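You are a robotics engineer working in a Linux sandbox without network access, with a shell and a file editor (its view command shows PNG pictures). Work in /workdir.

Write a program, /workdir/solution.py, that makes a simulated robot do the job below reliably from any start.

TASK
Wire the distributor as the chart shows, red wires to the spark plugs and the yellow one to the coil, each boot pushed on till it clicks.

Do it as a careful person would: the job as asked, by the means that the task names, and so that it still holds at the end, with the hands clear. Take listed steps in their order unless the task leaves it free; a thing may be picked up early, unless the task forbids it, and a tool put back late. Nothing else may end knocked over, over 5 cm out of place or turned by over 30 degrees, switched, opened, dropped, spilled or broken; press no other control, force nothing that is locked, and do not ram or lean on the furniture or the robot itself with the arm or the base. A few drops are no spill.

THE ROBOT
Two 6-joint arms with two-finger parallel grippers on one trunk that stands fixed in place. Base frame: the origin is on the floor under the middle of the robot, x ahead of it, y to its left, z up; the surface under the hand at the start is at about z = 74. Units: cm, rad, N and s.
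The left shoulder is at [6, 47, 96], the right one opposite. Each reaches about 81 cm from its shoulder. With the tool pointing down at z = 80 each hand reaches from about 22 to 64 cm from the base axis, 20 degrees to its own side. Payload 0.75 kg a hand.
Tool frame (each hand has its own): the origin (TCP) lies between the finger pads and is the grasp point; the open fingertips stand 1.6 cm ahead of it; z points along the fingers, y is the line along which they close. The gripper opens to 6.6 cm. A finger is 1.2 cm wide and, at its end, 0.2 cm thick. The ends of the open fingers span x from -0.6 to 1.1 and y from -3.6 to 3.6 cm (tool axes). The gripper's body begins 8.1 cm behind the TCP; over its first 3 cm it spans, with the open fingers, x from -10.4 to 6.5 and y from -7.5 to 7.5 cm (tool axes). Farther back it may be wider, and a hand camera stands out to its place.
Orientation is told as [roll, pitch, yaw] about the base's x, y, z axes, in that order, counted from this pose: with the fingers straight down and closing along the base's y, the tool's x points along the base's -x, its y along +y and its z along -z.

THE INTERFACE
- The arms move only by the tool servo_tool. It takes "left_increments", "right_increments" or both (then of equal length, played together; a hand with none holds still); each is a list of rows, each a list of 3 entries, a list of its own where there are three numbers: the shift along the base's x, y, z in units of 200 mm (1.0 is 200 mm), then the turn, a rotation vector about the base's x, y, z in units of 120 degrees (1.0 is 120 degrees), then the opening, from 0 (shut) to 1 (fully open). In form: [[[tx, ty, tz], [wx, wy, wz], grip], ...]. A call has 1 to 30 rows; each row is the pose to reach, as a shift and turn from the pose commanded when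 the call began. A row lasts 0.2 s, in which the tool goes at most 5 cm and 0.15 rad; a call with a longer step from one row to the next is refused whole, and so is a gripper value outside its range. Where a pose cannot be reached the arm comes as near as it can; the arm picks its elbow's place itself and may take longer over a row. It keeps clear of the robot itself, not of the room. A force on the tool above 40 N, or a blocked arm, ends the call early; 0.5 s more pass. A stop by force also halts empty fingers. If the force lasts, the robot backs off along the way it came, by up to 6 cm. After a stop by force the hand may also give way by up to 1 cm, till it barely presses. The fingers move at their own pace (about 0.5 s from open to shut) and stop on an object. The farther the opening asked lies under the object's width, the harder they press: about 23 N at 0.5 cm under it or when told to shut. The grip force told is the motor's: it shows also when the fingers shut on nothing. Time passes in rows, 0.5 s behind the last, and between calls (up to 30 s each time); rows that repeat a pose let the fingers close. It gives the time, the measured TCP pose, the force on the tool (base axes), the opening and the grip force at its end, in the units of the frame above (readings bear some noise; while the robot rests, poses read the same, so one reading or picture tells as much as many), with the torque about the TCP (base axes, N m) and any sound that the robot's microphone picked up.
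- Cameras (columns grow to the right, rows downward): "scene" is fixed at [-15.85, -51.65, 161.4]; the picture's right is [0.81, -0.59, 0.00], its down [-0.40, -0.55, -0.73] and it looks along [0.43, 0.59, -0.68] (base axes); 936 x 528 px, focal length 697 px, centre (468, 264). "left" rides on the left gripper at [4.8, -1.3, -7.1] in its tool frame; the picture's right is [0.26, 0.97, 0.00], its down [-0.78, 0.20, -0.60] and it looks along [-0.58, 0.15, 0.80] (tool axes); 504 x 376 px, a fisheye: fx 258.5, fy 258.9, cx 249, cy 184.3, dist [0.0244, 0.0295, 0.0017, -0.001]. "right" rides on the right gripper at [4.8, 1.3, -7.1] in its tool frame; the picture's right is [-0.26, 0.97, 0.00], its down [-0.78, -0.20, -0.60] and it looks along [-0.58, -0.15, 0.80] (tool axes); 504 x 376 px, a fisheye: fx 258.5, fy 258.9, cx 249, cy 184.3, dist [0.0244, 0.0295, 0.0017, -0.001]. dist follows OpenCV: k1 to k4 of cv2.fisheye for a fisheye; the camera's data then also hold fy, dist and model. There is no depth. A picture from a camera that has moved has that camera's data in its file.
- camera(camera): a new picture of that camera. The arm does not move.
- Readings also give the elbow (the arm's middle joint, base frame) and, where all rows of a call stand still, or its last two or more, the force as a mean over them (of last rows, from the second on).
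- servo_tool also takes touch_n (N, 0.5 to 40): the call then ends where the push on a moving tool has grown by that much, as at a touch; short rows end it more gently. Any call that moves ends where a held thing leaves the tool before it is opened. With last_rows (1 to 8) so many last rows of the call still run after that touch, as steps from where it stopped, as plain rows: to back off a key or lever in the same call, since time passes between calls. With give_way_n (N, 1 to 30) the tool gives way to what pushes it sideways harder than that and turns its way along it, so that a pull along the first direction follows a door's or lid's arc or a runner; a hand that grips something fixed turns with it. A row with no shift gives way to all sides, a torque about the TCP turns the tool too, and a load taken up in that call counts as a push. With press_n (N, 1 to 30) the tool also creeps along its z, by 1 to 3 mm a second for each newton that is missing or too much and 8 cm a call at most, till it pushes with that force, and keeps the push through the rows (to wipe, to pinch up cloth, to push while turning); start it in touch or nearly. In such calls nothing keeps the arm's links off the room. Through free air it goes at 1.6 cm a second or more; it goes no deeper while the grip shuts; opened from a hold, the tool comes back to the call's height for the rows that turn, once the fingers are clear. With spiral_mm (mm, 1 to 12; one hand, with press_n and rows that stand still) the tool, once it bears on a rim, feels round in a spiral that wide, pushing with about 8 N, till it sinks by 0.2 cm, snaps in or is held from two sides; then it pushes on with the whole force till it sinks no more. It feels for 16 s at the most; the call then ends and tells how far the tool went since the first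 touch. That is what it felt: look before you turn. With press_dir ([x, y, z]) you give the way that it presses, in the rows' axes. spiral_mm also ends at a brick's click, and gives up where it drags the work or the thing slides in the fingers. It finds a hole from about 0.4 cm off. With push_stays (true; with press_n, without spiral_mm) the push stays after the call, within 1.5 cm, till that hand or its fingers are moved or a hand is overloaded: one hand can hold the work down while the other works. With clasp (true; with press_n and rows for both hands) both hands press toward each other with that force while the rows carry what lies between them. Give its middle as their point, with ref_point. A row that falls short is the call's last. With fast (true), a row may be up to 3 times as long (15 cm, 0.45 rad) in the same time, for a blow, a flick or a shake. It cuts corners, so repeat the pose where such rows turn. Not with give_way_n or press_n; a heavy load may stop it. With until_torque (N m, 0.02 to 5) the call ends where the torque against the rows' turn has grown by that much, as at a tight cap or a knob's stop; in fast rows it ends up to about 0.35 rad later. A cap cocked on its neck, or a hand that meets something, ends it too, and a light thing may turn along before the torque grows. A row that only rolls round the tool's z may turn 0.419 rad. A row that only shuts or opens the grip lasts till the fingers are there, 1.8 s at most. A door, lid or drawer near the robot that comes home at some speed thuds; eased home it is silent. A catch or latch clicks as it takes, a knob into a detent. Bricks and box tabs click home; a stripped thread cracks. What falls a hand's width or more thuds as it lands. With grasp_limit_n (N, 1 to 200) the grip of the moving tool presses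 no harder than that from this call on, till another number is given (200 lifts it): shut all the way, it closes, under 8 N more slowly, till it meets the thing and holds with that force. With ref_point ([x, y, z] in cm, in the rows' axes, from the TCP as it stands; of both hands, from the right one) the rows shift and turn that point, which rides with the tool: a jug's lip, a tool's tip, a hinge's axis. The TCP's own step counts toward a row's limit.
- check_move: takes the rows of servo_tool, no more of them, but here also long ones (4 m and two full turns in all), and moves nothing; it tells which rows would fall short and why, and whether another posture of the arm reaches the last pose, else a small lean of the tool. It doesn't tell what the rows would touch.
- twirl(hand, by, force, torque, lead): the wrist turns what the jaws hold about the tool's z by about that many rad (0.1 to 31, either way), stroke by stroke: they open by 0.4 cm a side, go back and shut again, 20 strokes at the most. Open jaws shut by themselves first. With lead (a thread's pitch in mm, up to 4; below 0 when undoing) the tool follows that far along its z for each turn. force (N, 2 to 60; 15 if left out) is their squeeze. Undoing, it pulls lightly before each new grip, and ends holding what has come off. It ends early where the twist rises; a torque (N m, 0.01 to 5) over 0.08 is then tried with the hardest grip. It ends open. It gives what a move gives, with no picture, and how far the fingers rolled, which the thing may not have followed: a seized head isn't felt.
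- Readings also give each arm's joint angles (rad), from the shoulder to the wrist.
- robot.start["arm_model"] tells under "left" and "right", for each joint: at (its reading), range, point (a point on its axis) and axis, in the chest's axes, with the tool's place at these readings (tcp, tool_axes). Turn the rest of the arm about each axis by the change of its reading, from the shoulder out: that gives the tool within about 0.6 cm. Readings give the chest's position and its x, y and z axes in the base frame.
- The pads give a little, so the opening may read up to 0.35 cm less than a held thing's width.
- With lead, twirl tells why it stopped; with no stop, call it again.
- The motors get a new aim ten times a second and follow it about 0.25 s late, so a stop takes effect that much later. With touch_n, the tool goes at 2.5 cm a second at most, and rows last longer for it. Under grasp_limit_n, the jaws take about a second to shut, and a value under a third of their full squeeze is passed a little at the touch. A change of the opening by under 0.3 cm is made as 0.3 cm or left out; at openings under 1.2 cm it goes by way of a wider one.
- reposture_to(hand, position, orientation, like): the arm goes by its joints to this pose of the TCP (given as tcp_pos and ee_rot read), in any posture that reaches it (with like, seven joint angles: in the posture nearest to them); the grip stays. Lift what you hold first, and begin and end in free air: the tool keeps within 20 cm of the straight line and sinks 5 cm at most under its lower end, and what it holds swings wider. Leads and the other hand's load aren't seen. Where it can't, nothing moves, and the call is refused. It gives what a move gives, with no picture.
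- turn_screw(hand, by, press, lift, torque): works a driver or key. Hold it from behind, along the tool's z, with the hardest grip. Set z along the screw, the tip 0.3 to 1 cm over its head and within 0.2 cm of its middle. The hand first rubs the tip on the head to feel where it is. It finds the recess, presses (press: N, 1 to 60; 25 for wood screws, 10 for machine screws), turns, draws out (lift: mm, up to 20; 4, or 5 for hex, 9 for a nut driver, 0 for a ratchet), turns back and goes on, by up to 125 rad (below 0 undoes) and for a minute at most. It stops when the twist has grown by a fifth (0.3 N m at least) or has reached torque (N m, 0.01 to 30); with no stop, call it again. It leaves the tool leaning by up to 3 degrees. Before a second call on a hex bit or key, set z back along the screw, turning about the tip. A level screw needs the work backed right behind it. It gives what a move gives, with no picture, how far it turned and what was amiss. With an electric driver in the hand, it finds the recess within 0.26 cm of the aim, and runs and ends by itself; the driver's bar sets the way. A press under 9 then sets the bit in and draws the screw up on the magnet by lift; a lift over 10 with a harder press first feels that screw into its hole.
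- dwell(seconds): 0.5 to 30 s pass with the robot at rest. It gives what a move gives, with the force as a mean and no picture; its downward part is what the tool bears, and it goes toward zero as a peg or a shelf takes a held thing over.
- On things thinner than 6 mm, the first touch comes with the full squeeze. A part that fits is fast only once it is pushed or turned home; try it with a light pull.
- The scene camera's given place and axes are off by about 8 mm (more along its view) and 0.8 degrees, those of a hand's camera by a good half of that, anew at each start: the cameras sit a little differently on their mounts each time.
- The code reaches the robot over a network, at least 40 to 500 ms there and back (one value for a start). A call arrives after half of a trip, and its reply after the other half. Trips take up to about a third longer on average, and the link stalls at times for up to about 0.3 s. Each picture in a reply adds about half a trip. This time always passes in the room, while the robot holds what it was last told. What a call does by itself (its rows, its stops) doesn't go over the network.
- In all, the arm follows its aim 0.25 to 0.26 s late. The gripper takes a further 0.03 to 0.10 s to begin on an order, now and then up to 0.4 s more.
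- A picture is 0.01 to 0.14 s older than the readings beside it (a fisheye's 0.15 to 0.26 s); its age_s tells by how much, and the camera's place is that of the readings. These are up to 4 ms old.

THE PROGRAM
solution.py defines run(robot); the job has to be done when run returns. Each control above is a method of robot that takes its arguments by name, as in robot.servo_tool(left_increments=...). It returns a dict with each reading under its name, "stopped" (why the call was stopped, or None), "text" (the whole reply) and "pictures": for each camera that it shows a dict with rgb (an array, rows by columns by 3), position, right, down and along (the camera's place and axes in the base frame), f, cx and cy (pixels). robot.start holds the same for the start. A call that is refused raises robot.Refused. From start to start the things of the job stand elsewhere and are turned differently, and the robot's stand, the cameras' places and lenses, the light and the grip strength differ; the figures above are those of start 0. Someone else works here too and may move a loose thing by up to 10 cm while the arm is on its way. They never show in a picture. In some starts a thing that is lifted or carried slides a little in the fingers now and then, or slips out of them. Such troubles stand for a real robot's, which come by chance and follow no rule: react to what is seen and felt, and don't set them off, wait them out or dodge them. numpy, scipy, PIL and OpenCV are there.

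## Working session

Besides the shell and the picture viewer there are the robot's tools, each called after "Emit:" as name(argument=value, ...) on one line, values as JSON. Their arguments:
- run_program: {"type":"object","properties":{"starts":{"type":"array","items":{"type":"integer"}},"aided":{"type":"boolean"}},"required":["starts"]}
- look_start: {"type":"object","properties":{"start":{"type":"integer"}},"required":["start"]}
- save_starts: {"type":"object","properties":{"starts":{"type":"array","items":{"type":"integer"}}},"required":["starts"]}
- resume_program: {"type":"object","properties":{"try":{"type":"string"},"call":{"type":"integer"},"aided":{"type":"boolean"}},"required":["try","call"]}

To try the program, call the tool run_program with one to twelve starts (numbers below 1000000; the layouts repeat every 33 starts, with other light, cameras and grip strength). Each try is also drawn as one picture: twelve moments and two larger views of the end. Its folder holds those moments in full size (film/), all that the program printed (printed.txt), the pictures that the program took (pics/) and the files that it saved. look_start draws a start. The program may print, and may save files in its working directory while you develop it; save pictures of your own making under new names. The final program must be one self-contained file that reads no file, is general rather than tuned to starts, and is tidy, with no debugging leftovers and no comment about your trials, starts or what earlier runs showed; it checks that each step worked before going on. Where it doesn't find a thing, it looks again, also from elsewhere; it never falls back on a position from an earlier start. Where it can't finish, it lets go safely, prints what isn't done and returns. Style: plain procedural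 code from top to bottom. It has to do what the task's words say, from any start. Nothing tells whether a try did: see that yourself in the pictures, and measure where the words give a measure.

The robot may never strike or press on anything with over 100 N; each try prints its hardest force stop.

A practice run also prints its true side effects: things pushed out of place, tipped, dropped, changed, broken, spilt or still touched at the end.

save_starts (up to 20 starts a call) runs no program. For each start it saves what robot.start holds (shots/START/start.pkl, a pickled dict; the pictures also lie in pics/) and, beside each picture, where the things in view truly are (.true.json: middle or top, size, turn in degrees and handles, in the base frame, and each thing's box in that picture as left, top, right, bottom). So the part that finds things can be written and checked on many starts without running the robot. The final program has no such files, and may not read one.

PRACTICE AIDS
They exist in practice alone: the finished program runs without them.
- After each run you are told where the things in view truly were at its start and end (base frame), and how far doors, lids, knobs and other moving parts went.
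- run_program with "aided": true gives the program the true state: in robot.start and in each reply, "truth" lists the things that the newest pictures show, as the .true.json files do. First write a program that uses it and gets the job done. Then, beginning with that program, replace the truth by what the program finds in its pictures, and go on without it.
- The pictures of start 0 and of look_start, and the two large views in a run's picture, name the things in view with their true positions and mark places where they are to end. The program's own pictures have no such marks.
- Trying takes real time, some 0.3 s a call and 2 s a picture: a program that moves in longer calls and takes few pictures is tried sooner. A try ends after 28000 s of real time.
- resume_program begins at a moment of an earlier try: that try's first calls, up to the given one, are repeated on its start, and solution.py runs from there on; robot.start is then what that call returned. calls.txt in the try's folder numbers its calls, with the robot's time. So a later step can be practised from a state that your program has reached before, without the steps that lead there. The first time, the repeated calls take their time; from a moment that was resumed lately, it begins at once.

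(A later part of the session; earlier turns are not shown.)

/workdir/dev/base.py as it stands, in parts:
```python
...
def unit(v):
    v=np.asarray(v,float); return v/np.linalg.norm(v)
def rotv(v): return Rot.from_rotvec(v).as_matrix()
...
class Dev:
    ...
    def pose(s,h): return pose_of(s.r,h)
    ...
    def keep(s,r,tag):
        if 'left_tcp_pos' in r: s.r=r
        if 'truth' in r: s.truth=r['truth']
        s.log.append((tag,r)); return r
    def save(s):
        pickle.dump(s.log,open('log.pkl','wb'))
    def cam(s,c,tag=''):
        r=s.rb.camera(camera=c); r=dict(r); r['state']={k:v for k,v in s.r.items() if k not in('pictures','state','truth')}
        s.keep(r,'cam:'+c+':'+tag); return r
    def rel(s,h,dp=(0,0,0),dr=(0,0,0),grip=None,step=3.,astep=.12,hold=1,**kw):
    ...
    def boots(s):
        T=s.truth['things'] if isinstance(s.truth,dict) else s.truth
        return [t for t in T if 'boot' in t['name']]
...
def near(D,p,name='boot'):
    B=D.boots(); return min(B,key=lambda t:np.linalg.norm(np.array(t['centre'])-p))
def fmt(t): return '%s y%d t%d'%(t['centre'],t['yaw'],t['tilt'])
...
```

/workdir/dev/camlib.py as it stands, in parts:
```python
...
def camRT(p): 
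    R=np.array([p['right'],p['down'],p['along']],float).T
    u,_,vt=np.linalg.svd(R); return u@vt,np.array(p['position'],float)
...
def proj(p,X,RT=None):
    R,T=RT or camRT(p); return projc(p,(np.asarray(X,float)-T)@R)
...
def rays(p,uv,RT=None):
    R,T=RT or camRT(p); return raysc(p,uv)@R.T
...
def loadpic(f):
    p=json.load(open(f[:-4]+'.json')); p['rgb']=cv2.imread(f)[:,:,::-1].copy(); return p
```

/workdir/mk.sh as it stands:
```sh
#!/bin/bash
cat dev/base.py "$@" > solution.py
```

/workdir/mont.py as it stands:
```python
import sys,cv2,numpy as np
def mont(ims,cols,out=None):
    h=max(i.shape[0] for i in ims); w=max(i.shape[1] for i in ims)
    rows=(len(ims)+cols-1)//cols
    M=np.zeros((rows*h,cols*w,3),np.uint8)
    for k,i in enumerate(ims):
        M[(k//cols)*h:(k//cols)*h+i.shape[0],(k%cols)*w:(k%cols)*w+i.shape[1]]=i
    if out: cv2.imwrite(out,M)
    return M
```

Emit:
run_program(starts=[0], aided=true)

```text
start 0: the program ran to its end; ended at 41 s after 27 calls; force stops 0; side effects: ign wire1 a is still touched; ign wire1 b is still touched; ign wire1 is still touched; picture: runs/007_start0/film.png
truly, at the start (base frame, cm): red plug wire middle [40.1, 42.0, 74.4]; red boot middle [25.4, 38.8, 74.9], turned -87.0 degrees; red boot middle [55.1, 40.3, 74.9], turned -87.0 degrees; red plug wire middle [39.0, 47.4, 74.4]; red boot middle [24.4, 43.7, 74.9], turned -85.0 degrees; red boot middle [54.1, 46.2, 74.9], turned -85.0 degrees; red plug wire middle [35.9, 53.3, 74.4]; red boot middle [21.3, 49.6, 74.9], turned -85.0 degrees; red boot middle [51.0, 52.2, 74.9], turned -85.0 degrees; red plug wire middle [48.5, -12.7, 75.0]; red boot middle [33.6, -14.8, 74.9], turned -74.0 degrees; red boot middle [62.3,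 -6.6, 74.9], turned -75.0 degrees; yellow coil wire middle [41.5, -17.2, 74.4]; yellow boot middle [26.5, -18.5, 74.9], turned -76.0 degrees; yellow boot middle [55.3, -11.2, 74.9], turned -76.0 degrees; wiring chart middle [71.9, 42.2, 87.3], turned -88.0 degrees
truly, at the end (base frame, cm): red plug wire middle [21.3, 26.9, 87.8]; red boot middle [26.7, 16.2, 86.2], turned -72.0 degrees; red plug wire middle [39.0, 47.4, 74.4]; red boot middle [24.4, 43.7, 74.9], turned -85.0 degrees; red boot middle [54.1, 46.2, 74.9], turned -85.0 degrees; red plug wire middle [35.9, 53.3, 74.4]; red boot middle [51.0, 52.2, 74.9], turned -85.0 degrees; red plug wire middle [48.5, -12.7, 75.0]; red boot middle [33.6, -14.8, 74.9], turned -74.0 degrees; red boot middle [62.3, -6.6, 74.9], turned -75.0 degrees; yellow coil wire middle [41.5, -17.2, 74.4]; yellow boot middle [26.5, -18.5, 74.9], turned -76.0 degrees
[30.7, 18.0, 94.3] y-88 t2 [28.84 17.06 94.26] [ 1.36  0.07  2.21 -1.19  1.04  2.1 ]
[29.1, 16.9, 92.6] y-88 t2 [27.19 15.97 92.51] [ 1.42  0.14  2.2  -1.19  1.06  2.17]
[29.0, 16.7, 91.4] y-88 t2 [27.09 15.76 91.28] [ 1.42  0.18  2.21 -1.21  1.05  2.24]
[29.0, 17.0, 90.0] y-88 t2 [27.   16.02 89.8 ] [ 1.42  0.21  2.23 -1.24  1.04  2.3 ]
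[28.8, 16.9, 89.9] y-88 t2 [26.84 15.95 89.7 ]
t: 41.1
left_tcp_pos: [25.65, 15.39, 85.46]
left_ee_rot: [0.012, -0.988, 0.031]
left_contact_force: [-0.9, 2.0, 0.1]
left_mean force: [-0.28, 1.58, 11.7]
left_ft_torque: [-0.13, 0.07, -0.11]
left_width: 1.63
left_gripper_force: 23.0
left_joint angles: [1.478, 0.372, 0.0, 2.204, -1.267, 1.063, 2.475]
left_elbow: [7.49, 30.61, 121.8]
left hand out of reach, approached as far as the arm can: row 3 (row 3: the arm would meet the robot's body; short by 0.0 cm and 0.0 rad)
right_tcp_pos: [27.74, 6.0, 89.61]
right_ee_rot: [0.009, -0.786, 1.309]
right_contact_force: [0.2, 2.6, -0.1]
right_mean force: [-0.55, -0.99, 3.45]
right_ft_torque: [-0.07, 0.04, 0.03]
right_width: 6.61
right_gripper_force: 0.1
right_joint angles: [1.136, 0.45, 0.0, 1.709, 0.567, 0.243, -0.677]
right_elbow: [13.79, -30.29, 120.4]
left joints allow a turn about the tool's z of: [1.571, -0.524]
the left tool went since the first touch: [-1.15, -0.54, -3.21]
chest position: [-0.03, -0.0, 96.02]
chest axes: [[1.0, 0.0, 0.0001], [0.0, 1.0, 0.0], [-0.0001, 0.0, 1.0]]
stopped in row 3 (left hand): it sank and bears again, or is held from two sides; the commanded pose is now the measured one
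[26.7, 16.2, 86.2] y-72 t37 [25.65 15.39 85.46]
```

```bash
cd /workdir; python3 - <<'E'
from mont import *
import glob
fs=sorted(glob.glob('runs/007*/pics/*right.png')); ls=sorted(glob.glob('runs/007*/pics/*left.png'));ss=sorted(glob.glob('runs/007*/pics/*scene.png'))
f=lambda x:cv2.imread(x)[::-1,::-1]
a=[f(ls[1]),f(ls[-2]),f(fs[-2]),cv2.imread(ss[-1])[50:426,100:604],f(ls[-1]),f(fs[-1])]
mont(a,3,'v/a.png')
E
```

```text
(no output)
```

View /workdir/v/a.png

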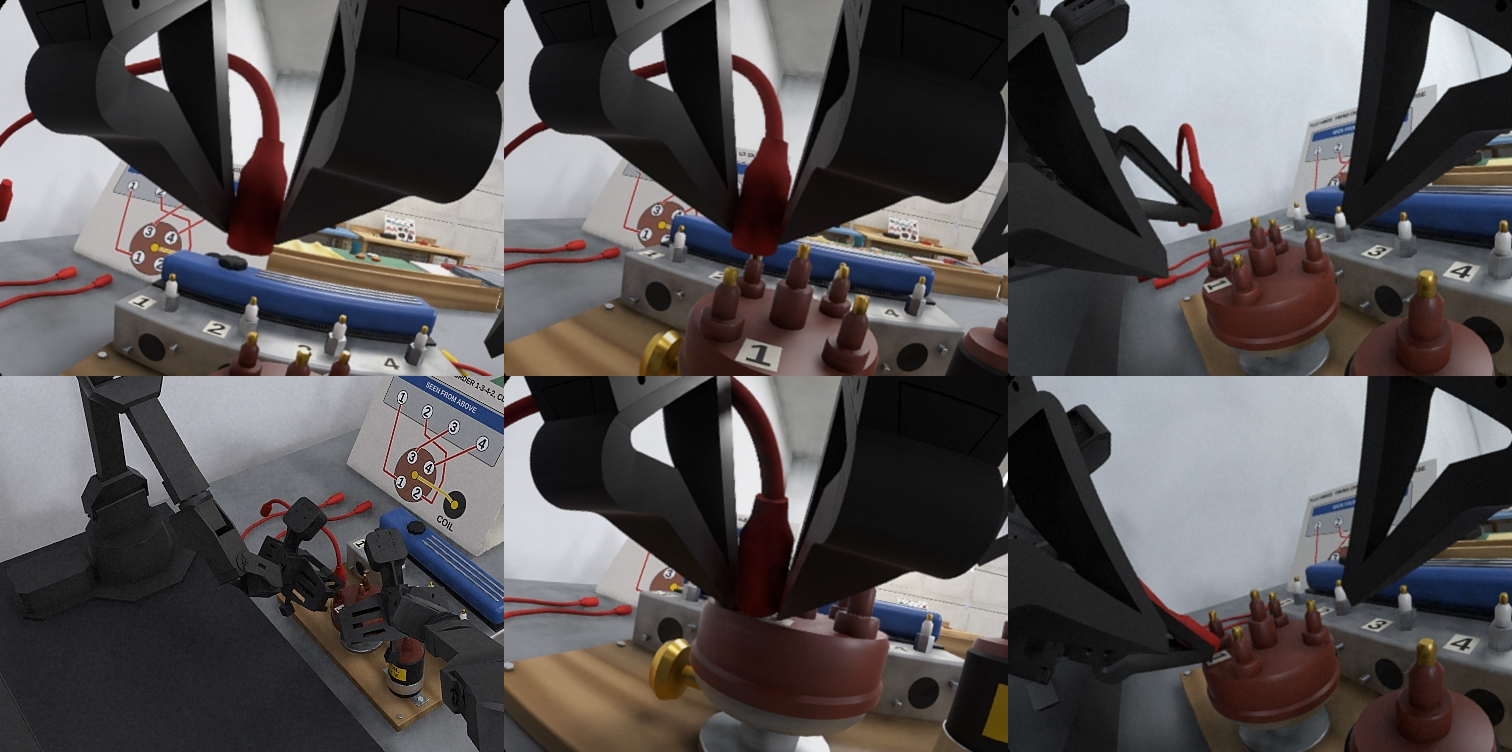

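```bash
cd /workdir; tail -8 runs/007*/calls.txt; cat > dev/e5.py <<'E'
def extra(r):
    return [l for l in r['text'].split('\n') if not l.startswith(('t:','left_','right_','chest','left joints','right joints'))]
def run(robot):
    D=Dev(robot); D.grip['left']=0
    D.r=robot.dwell(seconds=.5)
    T=np.array([29.1,17.8,86.5])
    def tb():
        D.cam('left'); b=near(D,D.pose('left')[0]); print(fmt(b),D.pose('left')[0],D.r['left_contact_force'],D.r['left_width'],extra(D.r)); return b
    for dz in (3.5,3.2,3.0):
        b=tb(); D.rel('left',T+[0,0,dz]-b['centre'])
    tb(); D.cam('right')
    for i in range(14):
        D.rel('left',[0,0,-.35]); tb()
        if 'click' in D.r['text'] or D.r['stopped']: break
    D.cam('right')
    D.rel('left',grip=.45,hold=2); tb()
    R=D.pose('left')[1]
    D.rel('left',-R[:,2]*6); tb(); D.cam('right'); D.keep(robot.dwell(seconds=3),'');D.cam('scene'); print([fmt(b) for b in D.boots()])
    D.save()
E
./mk.sh dev/e5.py
```

```text
20 27.9 s camera
21 29.0 s servo_tool
22 29.1 s camera
23 29.2 s camera
24 29.3 s camera
25 41.1 s servo_tool
26 41.2 s camera
27 41.3 s camera
```

Emit:
resume_program(try="007_start0", call=22, aided=true)

```text
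start 0: the program ran to its end; ended at 57 s after 45 calls; force stops 0; side effects: none; picture: runs/008_start0/film.png
truly, at the start (base frame, cm): red plug wire middle [40.1, 42.0, 74.4]; red boot middle [25.4, 38.8, 74.9], turned -87.0 degrees; red boot middle [55.1, 40.3, 74.9], turned -87.0 degrees; red plug wire middle [39.0, 47.4, 74.4]; red boot middle [24.4, 43.7, 74.9], turned -85.0 degrees; red boot middle [54.1, 46.2, 74.9], turned -85.0 degrees; red plug wire middle [35.9, 53.3, 74.4]; red boot middle [21.3, 49.6, 74.9], turned -85.0 degrees; red boot middle [51.0, 52.2, 74.9], turned -85.0 degrees; red plug wire middle [48.5, -12.7, 75.0]; red boot middle [33.6, -14.8, 74.9], turned -74.0 degrees; red boot middle [62.3, -6.6, 74.9], turned -75.0 degrees; yellow coil wire middle [41.5, -17.2, 74.4]; yellow boot middle [26.5, -18.5, 74.9], turned -76.0 degrees; yellow boot middle [55.3, -11.2, 74.9], turned -76.0 degrees; wiring chart middle [71.9, 42.2, 87.3], turned -88.0 degrees
truly, at the end (base frame, cm): red plug wire middle [38.7, 25.6, 87.8]; red boot middle [29.4, 17.7, 87.4], turned -108.0 degrees; red plug wire middle [39.0, 47.4, 74.4]; red boot middle [24.4, 43.7, 74.9], turned -85.0 degrees; red boot middle [54.1, 46.2, 74.9], turned -85.0 degrees; red plug wire middle [35.9, 53.3, 74.4]; red boot middle [21.3, 49.6, 74.9], turned -85.0 degrees; red boot middle [51.0, 52.2, 74.9], turned -85.0 degrees; red plug wire middle [48.5, -12.7, 75.0]; red boot middle [33.6, -14.8, 74.9], turned -74.0 degrees; red boot middle [62.3, -6.6, 74.9], turned -75.0 degrees; yellow coil wire middle [41.5, -17.2, 74.4]; yellow boot middle [26.5, -18.5, 74.9], turned -76.0 degrees
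[28.8, 16.9, 89.9] y-88 t2 [26.83 15.93 89.69] [1.2, 0.3, 3.4] 1.71 []
[28.9, 17.8, 89.3] y-88 t3 [26.91 16.87 89.14] [0.7, -9.5, -4.7] 1.71 []
[29.0, 17.9, 89.5] y-88 t3 [27.02 16.93 89.35] [0.3, -7.9, -7.1] 1.71 []
[29.1, 18.0, 89.5] y-88 t3 [27.13 17.03 89.35] [-0.8, -5.3, -6.0] 1.71 []
[29.1, 17.8, 89.6] y-88 t2 [27.17 16.85 89.38] [-0.9, -2.8, 0.5] 1.71 []
[29.2, 17.7, 89.6] y-88 t2 [27.18 16.74 89.41] [-1.2, -4.3, 2.3] 1.71 []
[29.2, 17.6, 89.4] y-88 t2 [27.19 16.71 89.22] [0.0, -2.7, 3.8] 1.71 []
[29.2, 17.6, 89.0] y-88 t2 [27.23 16.62 88.83] [-0.5, -2.0, 3.6] 1.71 []
[29.2, 17.6, 88.7] y-88 t2 [27.23 16.66 88.55] [-1.2, -2.1, 5.6] 1.71 []
[29.3, 17.6, 88.7] y-89 t1 [27.26 16.62 88.45] [-4.1, -0.1, 9.4] 1.71 []
[29.4, 17.6, 88.1] y-90 t8 [27.27 16.64 87.89] [-1.7, -1.9, 4.5] 1.71 []
[29.4, 17.6, 87.9] y-90 t8 [27.27 16.65 87.63] [-2.3, -1.3, 7.8] 1.71 []
[29.6, 17.6, 87.6] y-94 t21 [27.26 16.67 87.36] [-4.1, -1.6, 8.1] 1.67 []
[29.6, 17.6, 87.5] y-96 t22 [27.27 16.66 87.3 ] [-5.4, 0.2, 13.9] 1.67 []
[29.6, 17.6, 87.5] y-101 t23 [27.32 16.65 87.17] [-5.4, 5.8, 17.3] 1.63 []
[29.6, 17.6, 87.4] y-105 t22 [27.39 16.68 87.04] [-6.1, 8.3, 22.1] 1.6 []
[29.6, 17.6, 87.4] y-106 t21 [27.38 16.66 86.98] [-9.8, 9.3, 27.5] 1.6 []
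[29.5, 17.6, 87.4] y-108 t19 [27.45 16.66 86.81] [-11.4, 13.1, 31.7] 1.6 []
[29.4, 17.7, 87.4] y-108 t16 [27.29 16.7  85.44] [-3.0, -0.3, 7.4] 2.96 []
[29.4, 17.7, 87.4] y-108 t16 [22.51 17.1  87.94] [1.5, -9.2, -7.3] 3.0 []
['[29.4, 17.7, 87.4] y-108 t16', '[24.4, 43.7, 74.9] y-85 t90', '[54.1, 46.2, 74.9] y-85 t90', '[21.3, 49.6, 74.9] y-85 t90', '[51.0, 52.2, 74.9] y-85 t90', '[33.6, -14.8, 74.9] y-74 t90', '[62.3, -6.6, 74.9] y-75 t90', '[26.5, -18.5, 74.9] y-76 t90']
```

```bash
cd /workdir; python3 - <<'E'
from mont import *
import glob
fs=sorted(glob.glob('runs/008*/pics/*right.png')); ls=sorted(glob.glob('runs/008*/pics/*left.png'));ss=sorted(glob.glob('runs/008*/pics/*scene.png'))
def f(x,x0=150,y0=130): return np.uint8(255*(cv2.resize(cv2.imread(x)[::-1,::-1][y0:y0+188,x0:x0+200],None,fx=2,fy=2,interpolation=cv2.INTER_CUBIC)/255.)**.75)
a=[f(ls[-15]),f(ls[-12]),f(ls[-9]),f(ls[-3]),f(ls[-1]),f(fs[-3],130),f(fs[-2],130),f(fs[-1],130),cv2.imread(ss[-1])[50:426,230:630]]
mont(a,5,'v/a.png')
E
```

```text
(no output)
```

View /workdir/v/a.png

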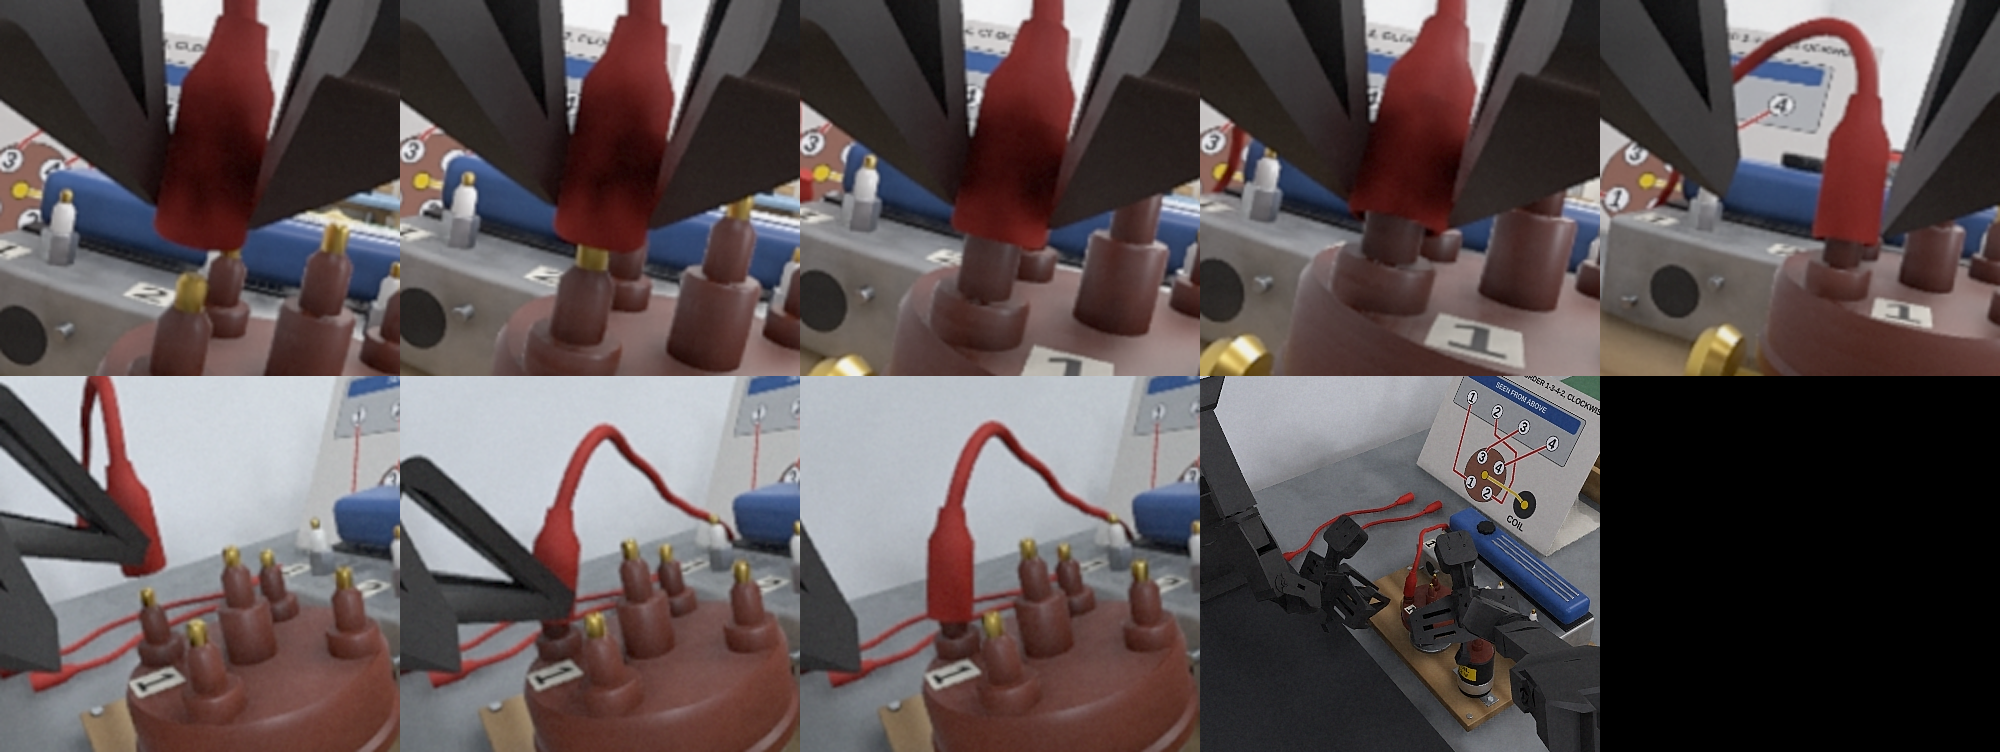

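```bash
cd /workdir; cat > dev/e5.py <<'E'
def extra(r):
    return [l for l in r['text'].split('\n') if not l.startswith(('t:','left_','right_','chest','left joints','right joints'))]
def run(robot):
    D=Dev(robot); D.grip['left']=0
    D.r=robot.dwell(seconds=.5)
    T=np.array([28.8,17.8,86.5])
    def tb():
        D.cam('left'); b=near(D,D.pose('left')[0]); print(fmt(b),D.pose('left')[0],D.r['left_contact_force'],D.r['left_width'],extra(D.r)); return b
    for dz in (3.5,3.2,3.0):
        b=tb(); D.rel('left',T+[0,0,dz]-b['centre'])
    b=tb(); D.cam('right')
    for i in range(14):
        e=(T-b['centre'])*.7
        D.rel('left',[e[0],e[1],-.4]); b=tb()
        if 'click' in D.r['text'] or D.r['stopped']: break
    D.cam('right')
    D.rel('left',[0,0,1.]); tb()
    D.rel('left',grip=.45,hold=2); tb()
    R=D.pose('left')[1]
    D.rel('left',-R[:,2]*6); tb(); D.cam('right'); D.keep(robot.dwell(seconds=3),'');D.cam('scene'); D.cam('left'); D.cam('right'); print([fmt(b) for b in D.boots()])
    D.save()
E
./mk.sh dev/e5.py
```

```text
(no output)
```

Emit:
resume_program(try="007_start0", call=22, aided=true)

```text
start 0: the program ran to its end; ended at 58 s after 49 calls; force stops 0; side effects: none; picture: runs/009_start0/film.png
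truly, at the start (base frame, cm): red plug wire middle [40.1, 42.0, 74.4]; red boot middle [25.4, 38.8, 74.9], turned -87.0 degrees; red boot middle [55.1, 40.3, 74.9], turned -87.0 degrees; red plug wire middle [39.0, 47.4, 74.4]; red boot middle [24.4, 43.7, 74.9], turned -85.0 degrees; red boot middle [54.1, 46.2, 74.9], turned -85.0 degrees; red plug wire middle [35.9, 53.3, 74.4]; red boot middle [21.3, 49.6, 74.9], turned -85.0 degrees; red boot middle [51.0, 52.2, 74.9], turned -85.0 degrees; red plug wire middle [48.5, -12.7, 75.0]; red boot middle [33.6, -14.8, 74.9], turned -74.0 degrees; red boot middle [62.3, -6.6, 74.9], turned -75.0 degrees; yellow coil wire middle [41.5, -17.2, 74.4]; yellow boot middle [26.5, -18.5, 74.9], turned -76.0 degrees; yellow boot middle [55.3, -11.2, 74.9], turned -76.0 degrees; wiring chart middle [71.9, 42.2, 87.3], turned -88.0 degrees
truly, at the end (base frame, cm): red plug wire middle [32.0, 28.5, 88.4]; red boot middle [28.9, 17.6, 86.9], turned -92.0 degrees; red boot middle [35.1, 40.7, 80.2], turned 64.0 degrees; red plug wire middle [39.0, 47.4, 74.4]; red boot middle [24.4, 43.7, 74.9], turned -85.0 degrees; red boot middle [54.1, 46.2, 74.9], turned -85.0 degrees; red plug wire middle [35.9, 53.3, 74.4]; red boot middle [21.3, 49.6, 74.9], turned -85.0 degrees; red boot middle [51.0, 52.2, 74.9], turned -85.0 degrees; red plug wire middle [48.5, -12.7, 75.0]; red boot middle [33.6, -14.8, 74.9], turned -74.0 degrees; red boot middle [62.3, -6.6, 74.9], turned -75.0 degrees; yellow coil wire middle [41.5, -17.2, 74.4]; yellow boot middle [26.5, -18.5, 74.9], turned -76.0 degrees
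[28.8, 16.9, 89.9] y-88 t2 [26.81 15.93 89.67] [1.4, 0.3, 3.1] 1.71 []
[28.6, 17.8, 89.3] y-88 t3 [26.67 16.87 89.1 ] [1.0, -9.3, -5.3] 1.71 []
[28.7, 17.9, 89.5] y-88 t3 [26.77 16.91 89.32] [0.7, -7.9, -7.1] 1.71 []
[28.8, 17.9, 89.5] y-88 t3 [26.87 17.   89.34] [-0.6, -2.8, -7.4] 1.71 []
[28.8, 17.8, 89.5] y-88 t2 [26.87 16.86 89.37] [-1.1, -1.2, -1.2] 1.71 []
[28.9, 17.7, 89.6] y-88 t2 [26.91 16.72 89.38] [-2.0, -0.7, 2.5] 1.71 []
[28.9, 17.7, 89.3] y-88 t2 [26.92 16.72 89.12] [0.0, -1.7, 5.5] 1.71 []
[28.9, 17.7, 88.8] y-88 t2 [26.93 16.74 88.63] [0.1, -2.8, 5.2] 1.71 []
[28.8, 17.8, 88.4] y-88 t2 [26.83 16.89 88.25] [0.7, -2.1, 4.7] 1.71 []
[28.8, 17.8, 88.1] y-88 t2 [26.84 16.9  87.86] [-0.2, -2.2, 4.6] 1.71 []
[28.8, 17.6, 87.8] y-88 t2 [26.81 16.69 87.59] [0.6, -1.0, 4.8] 1.71 []
[28.8, 17.6, 87.7] y-88 t2 [26.78 16.67 87.41] [-1.9, -5.3, 7.5] 1.71 []
[28.8, 17.6, 87.5] y-88 t2 [26.77 16.71 87.2 ] [-1.8, -4.8, 11.7] 1.71 []
[28.8, 17.6, 87.4] y-89 t2 [26.78 16.72 87.08] [-4.1, -6.0, 14.5] 1.71 []
[28.9, 17.6, 86.9] y-89 t2 [26.81 16.75 86.6 ] [-1.8, -6.0, 11.5] 1.71 ['heard: snap']
[28.9, 17.6, 86.9] y-89 t2 [26.81 16.75 86.56] [-2.3, -5.7, 18.3] 1.71 []
[28.9, 17.6, 86.9] y-89 t1 [26.82 16.76 86.53] [-1.3, -3.5, 21.9] 1.71 []
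[28.9, 17.6, 86.9] y-89 t1 [26.83 16.75 86.26] [-3.5, -5.7, 23.1] 1.71 []
[28.9, 17.6, 86.9] y-89 t1 [26.8  16.77 86.26] [6.0, -15.3, 5.7] 1.71 []
[28.9, 17.6, 86.9] y-90 t0 [26.57 17.41 85.76] [1.5, -6.7, 3.0] 3.12 []
[28.9, 17.6, 86.9] y-92 t1 [21.74 18.06 88.07] [1.8, -5.5, -8.5] 3.0 []
['[28.9, 17.6, 86.9] y-92 t1', '[35.1, 40.7, 80.2] y64 t28', '[24.4, 43.7, 74.9] y-85 t90', '[54.1, 46.2, 74.9] y-85 t90', '[21.3, 49.6, 74.9] y-85 t90', '[51.0, 52.2, 74.9] y-85 t90', '[33.6, -14.8, 74.9] y-74 t90', '[62.3, -6.6, 74.9] y-75 t90', '[26.5, -18.5, 74.9] y-76 t90']
```

```bash
cd /workdir
cd dev; cat > t1.py <<'E'
from camlib import *
from scipy.optimize import least_squares
p=loadpic('/workdir/runs/004_start0/pics/001_scene.png')
def px(x,y): return np.array([(x+.5)/3-.5+360,(y-750+.5)/3-.5+170])
o=np.array([31.5,15.0,0])
pts={(-2.62,2.62,86.7):(237,1032),(-2.62,-2.62,86.7):(293,1084),(2.62,2.62,86.7):(315,992),(2.62,-2.62,86.7):(373,1044),(0,0,87.9):(305,1019),(-.5,-12.4,87.7):(444,1166),(11,12,85.3):(339,867),(11,4,85.3):(423,938),(11,-4,85.3):(514,1014),(11,-12,85.3):(612,1097)}
X=[np.array(k)+o for k in pts]; U=[px(*v) for v in pts.values()]
for t in json.load(open('/workdir/shots/0/pics/000_scene.true.json'))['things']:
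    if 'boot' in t['name'] and 'box' in t and t['centre'][1]<0: b=t['box']; X.append(t['centre']); U.append([(b[0]+b[2])/2-.5,(b[1]+b[3])/2-.5])
R,T=camRT(p)
s=least_squares(lambda v:np.r_[(proj(p,X,(R@rotv(v[:3]),T+v[3:]))-U).ravel(),v[:3]/.014,v[3:]/.8],np.zeros(6)); print(s.x,s.fun)
RT=(R@rotv(s.x[:3]),T+s.x[3:])
def bp(x,y,z=None,xe=None,ye=None):
    d=rays(p,px(x,y),RT); O=RT[1]-o
    t=(z-O[2])/d[2] if z is not None else (xe-O[0])/d[0] if xe is not None else (ye-O[1])/d[1]
    return O+d*t
b=bp(416,1455,74); print('board bottom nr',b,bp(416,1437,xe=b[0]))
zb=bp(416,1437,xe=b[0])[2]
print('board',bp(52,1047,zb),bp(800,1205,zb))
for n,u in dict(s1=(75,1043),s2=(239,966),s3=(597,1301),s4=(418,1410),br=(482,1359)).items(): print(n,bp(*u,zb+.2))
h=bp(612,1283,zb); print('head',h); ht=bp(622,1218,xe=h[0]); print(ht,bp(262,892,ht[2]),bp(792,1118,ht[2]))
for u in [(301,892),(381,962),(469,1038),(560,1118)]: print('lab',bp(*u,ht[2]))
for u in [(300,966),(380,1041),(467,1119),(560,1204)]: print('port',bp(*u,xe=h[0]))
print('P4 base',bp(608,1142,ye=-12))
g=bp(712,1155,ht[2]); print('gasket',g,bp(786,1113,ht[2]),bp(345,853,ht[2]))
print('cover',bp(712,1132,xe=g[0]+.3),bp(716,1108,xe=g[0]+.5))
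for z in (85,85.5,86): print('stripes',bp(487,883,z),bp(716,1064,z),bp(515,868,z),bp(745,1047,z),'oil',bp(468,843,z+1))
print('caplab',bp(241,1089,84))
E
python3 t1.py
```

```text
[ 0.   -0.01  0.    1.09  0.02  0.87] [-0.27 -0.97 -0.03  0.19  0.38 -0.54  0.32 -0.12 -0.16  0.22 -0.42 -0.49 -0.01  0.05 -0.37 -0.08 -0.75  0.08 -0.85  0.14  1.46 -0.25  0.64  1.04  1.33 -0.6  -1.37  1.3
  0.08 -0.61  0.01  1.37  0.03  1.09]
board bottom nr [ -5.8  -17.65  74.  ] [ -5.8  -17.59  75.46]
board [-6.05 18.19 75.46] [ 21.21 -17.74  75.46]
s1 [-4.83 17.48 75.66]
s2 [ 7.18 17.48 75.66]
s3 [  7.33 -16.4   75.66]
s4 [ -4.79 -16.44  75.66]
br [ -0.09 -15.82  75.66]
head [  8.94 -15.82  75.46]
[  8.94 -15.9   80.76] [ 9.09 17.46 80.76] [ 21.37 -15.89  80.76]
lab [11.03 16.03 80.76]
lab [11.05  7.84 80.76]
lab [11.12 -0.42 80.76]
lab [11.12 -8.39 80.76]
port [ 8.94 13.26 77.73]
port [ 8.94  5.06 77.59]
port [ 8.94 -3.16 77.73]
port [  8.94 -11.27  77.75]
P4 base [ 11.3  -12.    81.77]
gasket [ 15.89 -15.35  80.76] [ 21.38 -15.42  80.76] [15.53 17.57 80.76]
cover [ 16.19 -14.83  81.92] [ 16.39 -14.66  83.49]
stripes [17.36  5.95 85.  ] [ 17.5  -13.24  85.  ] [19.59  6.06 85.  ] [ 19.68 -13.19  85.  ] oil [18.02  8.61 86.  ]
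stripes [16.95  5.48 85.5 ] [ 17.08 -13.58  85.5 ] [19.17  5.59 85.5 ] [ 19.25 -13.54  85.5 ] oil [17.6   8.12 86.5 ]
stripes [16.54  5.01 86.  ] [ 16.67 -13.93  86.  ] [18.74  5.12 86.  ] [ 18.82 -13.88  86.  ] oil [17.17  7.63 87.  ]
caplab [-3.5   1.03 84.  ]
```

```bash
cd /workdir/dev; cat > model.py <<'E'
from camlib import *
PAR=dict(bx0=-6.5,bx1=21.,by0=-18.,by1=18.,bz=75.6,hx0=8.6,hx1=20.6,hy0=-16.5,hy1=16.5,hz=81.2,
 gx0=14.6,gx1=20.4,gy0=-16.2,gy1=16.2,gz=81.9,cx0=14.9,cx1=20.1,cy0=-15.9,cy1=15.9,cz=85.2,cr=.7,
 ox=17.5,oy=8.2,orad=1.6,oz=86.2,sx=17.5,sd=1.1,sw=.15,sy0=-13.5,sy1=5.5,
 px=11.,pd=8.,py=0.,lx=10.3,ly=3.,lw=1.25,portz=78.2,porty=0.,portr=1.3,
 tr=2.62,capz=84.2,capr=5.,capz1=81.8,capr1=5.2,skr=5.35,skz0=81.,skz1=81.8,bodr=4.8,bodz=79.,
 colr=.85,seat=84.8,seatc=86.0,seatp=83.4,seatk=85.8,insr=.5,insh=1.3,conh=1.6,conr=.3,studr=.22,studh=2.2,hexr=.85,
 kx=-.5,ky=-12.4,kr=2.7,kz=84.2,ktr=2.55,ktz=85.,kb0=76.8,kb1=78.8,clx=-3.7,cly=.7,clw=.85,
 scx0=-5.,scx1=7.,scy=16.9,scr=.45,vy0=6.,vy1=7.,vr=2.,vz=79.,vx=0.)
MATS=['none','table','wood','metal','black','blue','white','maroon','brass','steel','red','yellow']
def engine(P):
    g=type('G',(),P); C=[];B=[]
    def post(x,y,z0,z1,r0,m,r1=None): C.append(((x,y,z0),(x,y,z1),r0,r0 if r1 is None else r1,m))
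    B.append(((g.bx0,g.by0,74),(g.bx1,g.by1,g.bz),'wood'))
    B.append(((g.hx0,g.hy0,g.bz),(g.hx1,g.hy1,g.hz),'metal'))
    B.append(((g.gx0,g.gy0,g.hz),(g.gx1,g.gy1,g.gz),'black'))
    r=g.cr; x0,x1,y0,y1,z=g.cx0+r,g.cx1-r,g.cy0+r,g.cy1-r,g.cz-r
    B+=[((x0,y0,g.gz),(x1,y1,g.cz),'blue'),((g.cx0,y0,g.gz+.3),(g.cx1,y1,z),'blue'),((x0,g.cy0,g.gz+.3),(x1,g.cy1,z),'blue')]
    for x in(x0,x1):
        C.append(((x,y0,z),(x,y1,z),r,r,'blue'))
        for y in(y0,y1): post(x,y,g.gz+.3,z,r,'blue')
    for y in(y0,y1): C.append(((x0,y,z),(x1,y,z),r,r,'blue'))
    post(g.ox,g.oy,g.cz,g.oz,g.orad,'black')
    for k in(-1,0,1): B.append(((g.sx+k*g.sd-g.sw,g.sy0,g.cz),(g.sx+k*g.sd+g.sw,g.sy1,g.cz+.1),'white'))
    posts=[(sx*g.tr,sy*g.tr,g.capz,g.seat,'maroon','maroon',g.colr) for sx in(-1,1) for sy in(-1,1)]+[(0,0,g.capz,g.seatc,'maroon','maroon',g.colr),(g.kx,g.ky,g.ktz,g.seatk,'maroon','maroon',g.colr)]
    for k in(-1.5,-.5,.5,1.5):
        y=g.py+k*g.pd; posts.append((g.px,y,g.hz,g.seatp,'steel','white',g.hexr))
        B.append(((g.lx-g.lw,y+g.ly-g.lw,g.hz),(g.lx+g.lw,y+g.ly+g.lw,g.hz+.02),'white'))
        C.append(((g.hx0-.03,y+g.porty,g.portz),(g.hx0,y+g.porty,g.portz),g.portr,g.portr,'black'))
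    for x,y,z0,z,m0,m1,rr in posts:
        post(x,y,z0,z,rr,m0); post(x,y,z,z+g.insh,g.insr,m1); post(x,y,z+g.insh,z+g.conh,g.insr,m1,g.conr); post(x,y,z+g.conh,z+g.studh,g.studr,'brass')
    post(0,0,g.skz1,g.capz,g.capr1,'maroon',g.capr); post(0,0,g.skz0,g.skz1,g.skr,'maroon'); post(0,0,g.bodz,g.skz0,g.bodr-1.5,'steel',g.bodr); post(0,0,g.bz,g.bodz,2.,'steel')
    B.append(((g.clx-g.clw,g.cly-g.clw,g.capz),(g.clx+g.clw,g.cly+g.clw,g.capz+.02),'white'))
    post(g.kx,g.ky,g.bz,g.kz,g.kr,'black'); post(g.kx,g.ky,g.kz,g.ktz,g.ktr,'maroon'); post(g.kx,g.ky,g.kb0,g.kb1,g.kr+.1,'steel')
    for x in(g.scx0,g.scx1):
        for y in(-g.scy,g.scy): post(x,y,g.bz,g.bz+.3,g.scr,'white')
    C.append(((g.vx,g.vy0,g.vz),(g.vx,g.vy1,g.vz),g.vr,g.vr,'brass'))
    return pack(C,B)
def pack(C,B):
    a=np.array([c[0] for c in C],float); b=np.array([c[1] for c in C],float); L=np.linalg.norm(b-a,axis=1)
    return dict(a=a,u=(b-a)/L[:,None],L=L,r0=np.array([c[2] for c in C]),r1=np.array([c[3] for c in C]),lo=np.array([x[0] for x in B],float).reshape(-1,3),hi=np.array([x[1] for x in B],float).reshape(-1,3),mat=np.array([MATS.index(c[-1]) for c in C+B]))
def cast(M,o,d):
    """first hit of rays d from o: distance, material"""
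    w=o-M['a']; wz=(w*M['u']).sum(1); dz=d@M['u'].T; k=(M['r1']-M['r0'])/M['L']; rw=M['r0']+k*wz
    A=1-dz*dz*(1+k*k); Bh=d@w.T-dz*(wz+k*rw); Cc=(w*w).sum(1)-wz*wz-rw*rw
    with np.errstate(all='ignore'):
        t=(-Bh-np.sqrt(Bh*Bh-A*Cc))/A; z=wz+t*dz
        T=np.where((z>=0)&(z<=M['L'])&(t>0),t,np.inf)
        for z,r in((0*wz,M['r0']),(M['L'],M['r1'])):
            t=(z-wz)/dz; T=np.where((t>0)&(t<T)&((w*w).sum(1)+2*t*(d@w.T)+t*t-z*z<r*r),t,T)
        t0=(M['lo']-o)/d[:,None]; t1=(M['hi']-o)/d[:,None]
        tn=np.minimum(t0,t1).max(2); tf=np.maximum(t0,t1).min(2)
        T=np.c_[T,np.where((tn<tf)&(tn>0),tn,np.inf)]
        i=T.argmin(1); t=T[np.arange(len(d)),i]; m=M['mat'][i]
        tt=(74-o[2])/d[:,2]; X=o+d*tt[:,None]
    miss=np.isinf(t); tab=miss&(tt>0)&(X[:,0]>-9)&(X[:,0]<27)&(np.abs(X[:,1])<30)
    return np.where(tab,tt,t),np.where(miss,tab*1,m)
def outline(M,o,counts=None,f=258.,gap=4.):
    """points and tangents on all edges and silhouettes"""
    X=[];T=[];cn=[];it=iter(counts or [])
    def num(length,at):
        n=next(it) if counts else int(np.clip(round(length*f/np.linalg.norm(at-o)/gap),1,40)); cn.append(n); return (np.arange(n)+.5)/n
    for a,u,L,r0,r1 in zip(M['a'],M['u'],M['L'],M['r0'],M['r1']):
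        w=o-a; wz=w@u; e1=w-wz*u; dist=np.linalg.norm(e1); e1/=dist; e2=np.cross(u,e1)
        c=np.clip((r0+(r1-r0)/L*wz)/dist,-1,1); s=np.sqrt(1-c*c)
        for sg in(-1,1):
            n=c*e1+sg*s*e2; p0=a+r0*n; p1=a+L*u+r1*n; t=num(L,a); X.append(p0+t[:,None]*(p1-p0)); T.append(np.tile(unit(p1-p0),(len(t),1)))
        for z,r in((0,r0),(L,r1)):
            t=num(6.28*r,a)*2*np.pi; cs,sn=np.cos(t)[:,None],np.sin(t)[:,None]
            X.append(a+z*u+r*(cs*e1+sn*e2)); T.append(cs*e2-sn*e1)
    for lo,hi in zip(M['lo'],M['hi']):
        for i in range(3):
            j,k=(i+1)%3,(i+2)%3
            for a in(lo,hi):
                for b in(lo,hi):
                    t=num(hi[i]-lo[i],(lo+hi)/2); p=np.zeros((len(t),3)); p[:,i]=lo[i]+t*(hi[i]-lo[i]); p[:,j]=a[j]; p[:,k]=b[k]; X.append(p); T.append(np.tile(np.eye(3)[i],(len(t),1)))
    return np.vstack(X),np.vstack(T),cn
def visible_edges(M,p,RT,gap=4.):
    R,o=RT; X,T,cn=outline(M,o,f=p['f'],gap=gap); H,W=p['rgb'].shape[:2]
    uv=proj(p,X,RT); t=proj(p,X+.01*T,RT)-uv; tl=np.linalg.norm(t,axis=1); n=t[:,::-1]*[1,-1]/(tl[:,None]+1e-9)
    dist=np.linalg.norm(X-o,axis=1)
    ok=((X-o)@R[:,2]>.3*dist)&(uv>4).all(1)&(uv[:,0]<W-5)&(uv[:,1]<H-5)&(tl*dist/p['f']>.002)
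    i=np.flatnonzero(ok)
    ta,ma=cast(M,o,rays(p,uv[i]-.15*n[i],RT)); tb,mb=cast(M,o,rays(p,uv[i]+.15*n[i],RT))
    k=(ma!=mb)&(np.minimum(ta,tb)>dist[i]-.3); i,ma,mb=i[k],ma[k],mb[k]
    k=(cast(M,o,rays(p,uv[i]-1.6*n[i],RT))[1]==ma)&(cast(M,o,rays(p,uv[i]+1.6*n[i],RT))[1]==mb)
    i=i[k]
    return dict(X=X[i],uv=uv[i],n=n[i],ma=ma[k],mb=mb[k],idx=i,cn=cn)
def overlay(p,uv,s=2,col=None,crop=None,g=.8):
    im=np.uint8(255*(cv2.resize(p['rgb'][:,:,::-1],None,fx=s,fy=s,interpolation=cv2.INTER_CUBIC)/255.)**g)
    for i,u in enumerate(uv): cv2.circle(im,(int(((u[0]+.5)*s-.5)*16),int(((u[1]+.5)*s-.5)*16)),14,(0,255,0) if col is None else col[i],-1,cv2.LINE_AA,4)
    if crop: im=im[crop[1]*s:crop[3]*s,crop[0]*s:crop[2]*s]
    return im
E
cat > t2.py <<'E'
from model import *
from scipy.optimize import least_squares
G,RT,obs=pickle.load(open('ba.pkl','rb'))
S=dict(T1=(-2.62,2.62,86.7),T2=(-2.62,-2.62,86.7),T3=(2.62,2.62,86.7),T4=(2.62,-2.62,86.7),TC=(0,0,87.9),CO=(-.5,-12.4,87.7),P1=(11,12,85.3),P2=(11,4,85.3),P3=(11,-4,85.3),P4=(11,-12,85.3))
A=np.array([G[k] for k in S]);B=np.array(list(S.values())); Q=Rot.align_vectors(B-B.mean(0),A-A.mean(0))[0].as_matrix()
RT={k:(Q@R,Q@(T-A.mean(0))+B.mean(0)) for k,(R,T) in RT.items()}; pickle.dump(RT,open('rt0.pkl','wb'))
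M=engine(PAR); ims=[]
for k,c in (('015_left',(100,0,480,250)),('025_left',(100,0,480,250)),('010_left',(120,0,500,250)),('039_right',(100,0,480,250))):
    p=loadpic(f'/workdir/runs/004_start0/pics/{k}.png'); t=time.time(); e=visible_edges(M,p,RT[k],3); print(time.time()-t,len(e['uv'])); ims.append(overlay(p,e['uv'],2,crop=c))
mont(ims,2,'../v/a.png')
E
python3 t2.py
```

```text
0.08944106101989746 1397
0.06220865249633789 1153
0.056821346282958984 1268
0.06065106391906738 1166
```

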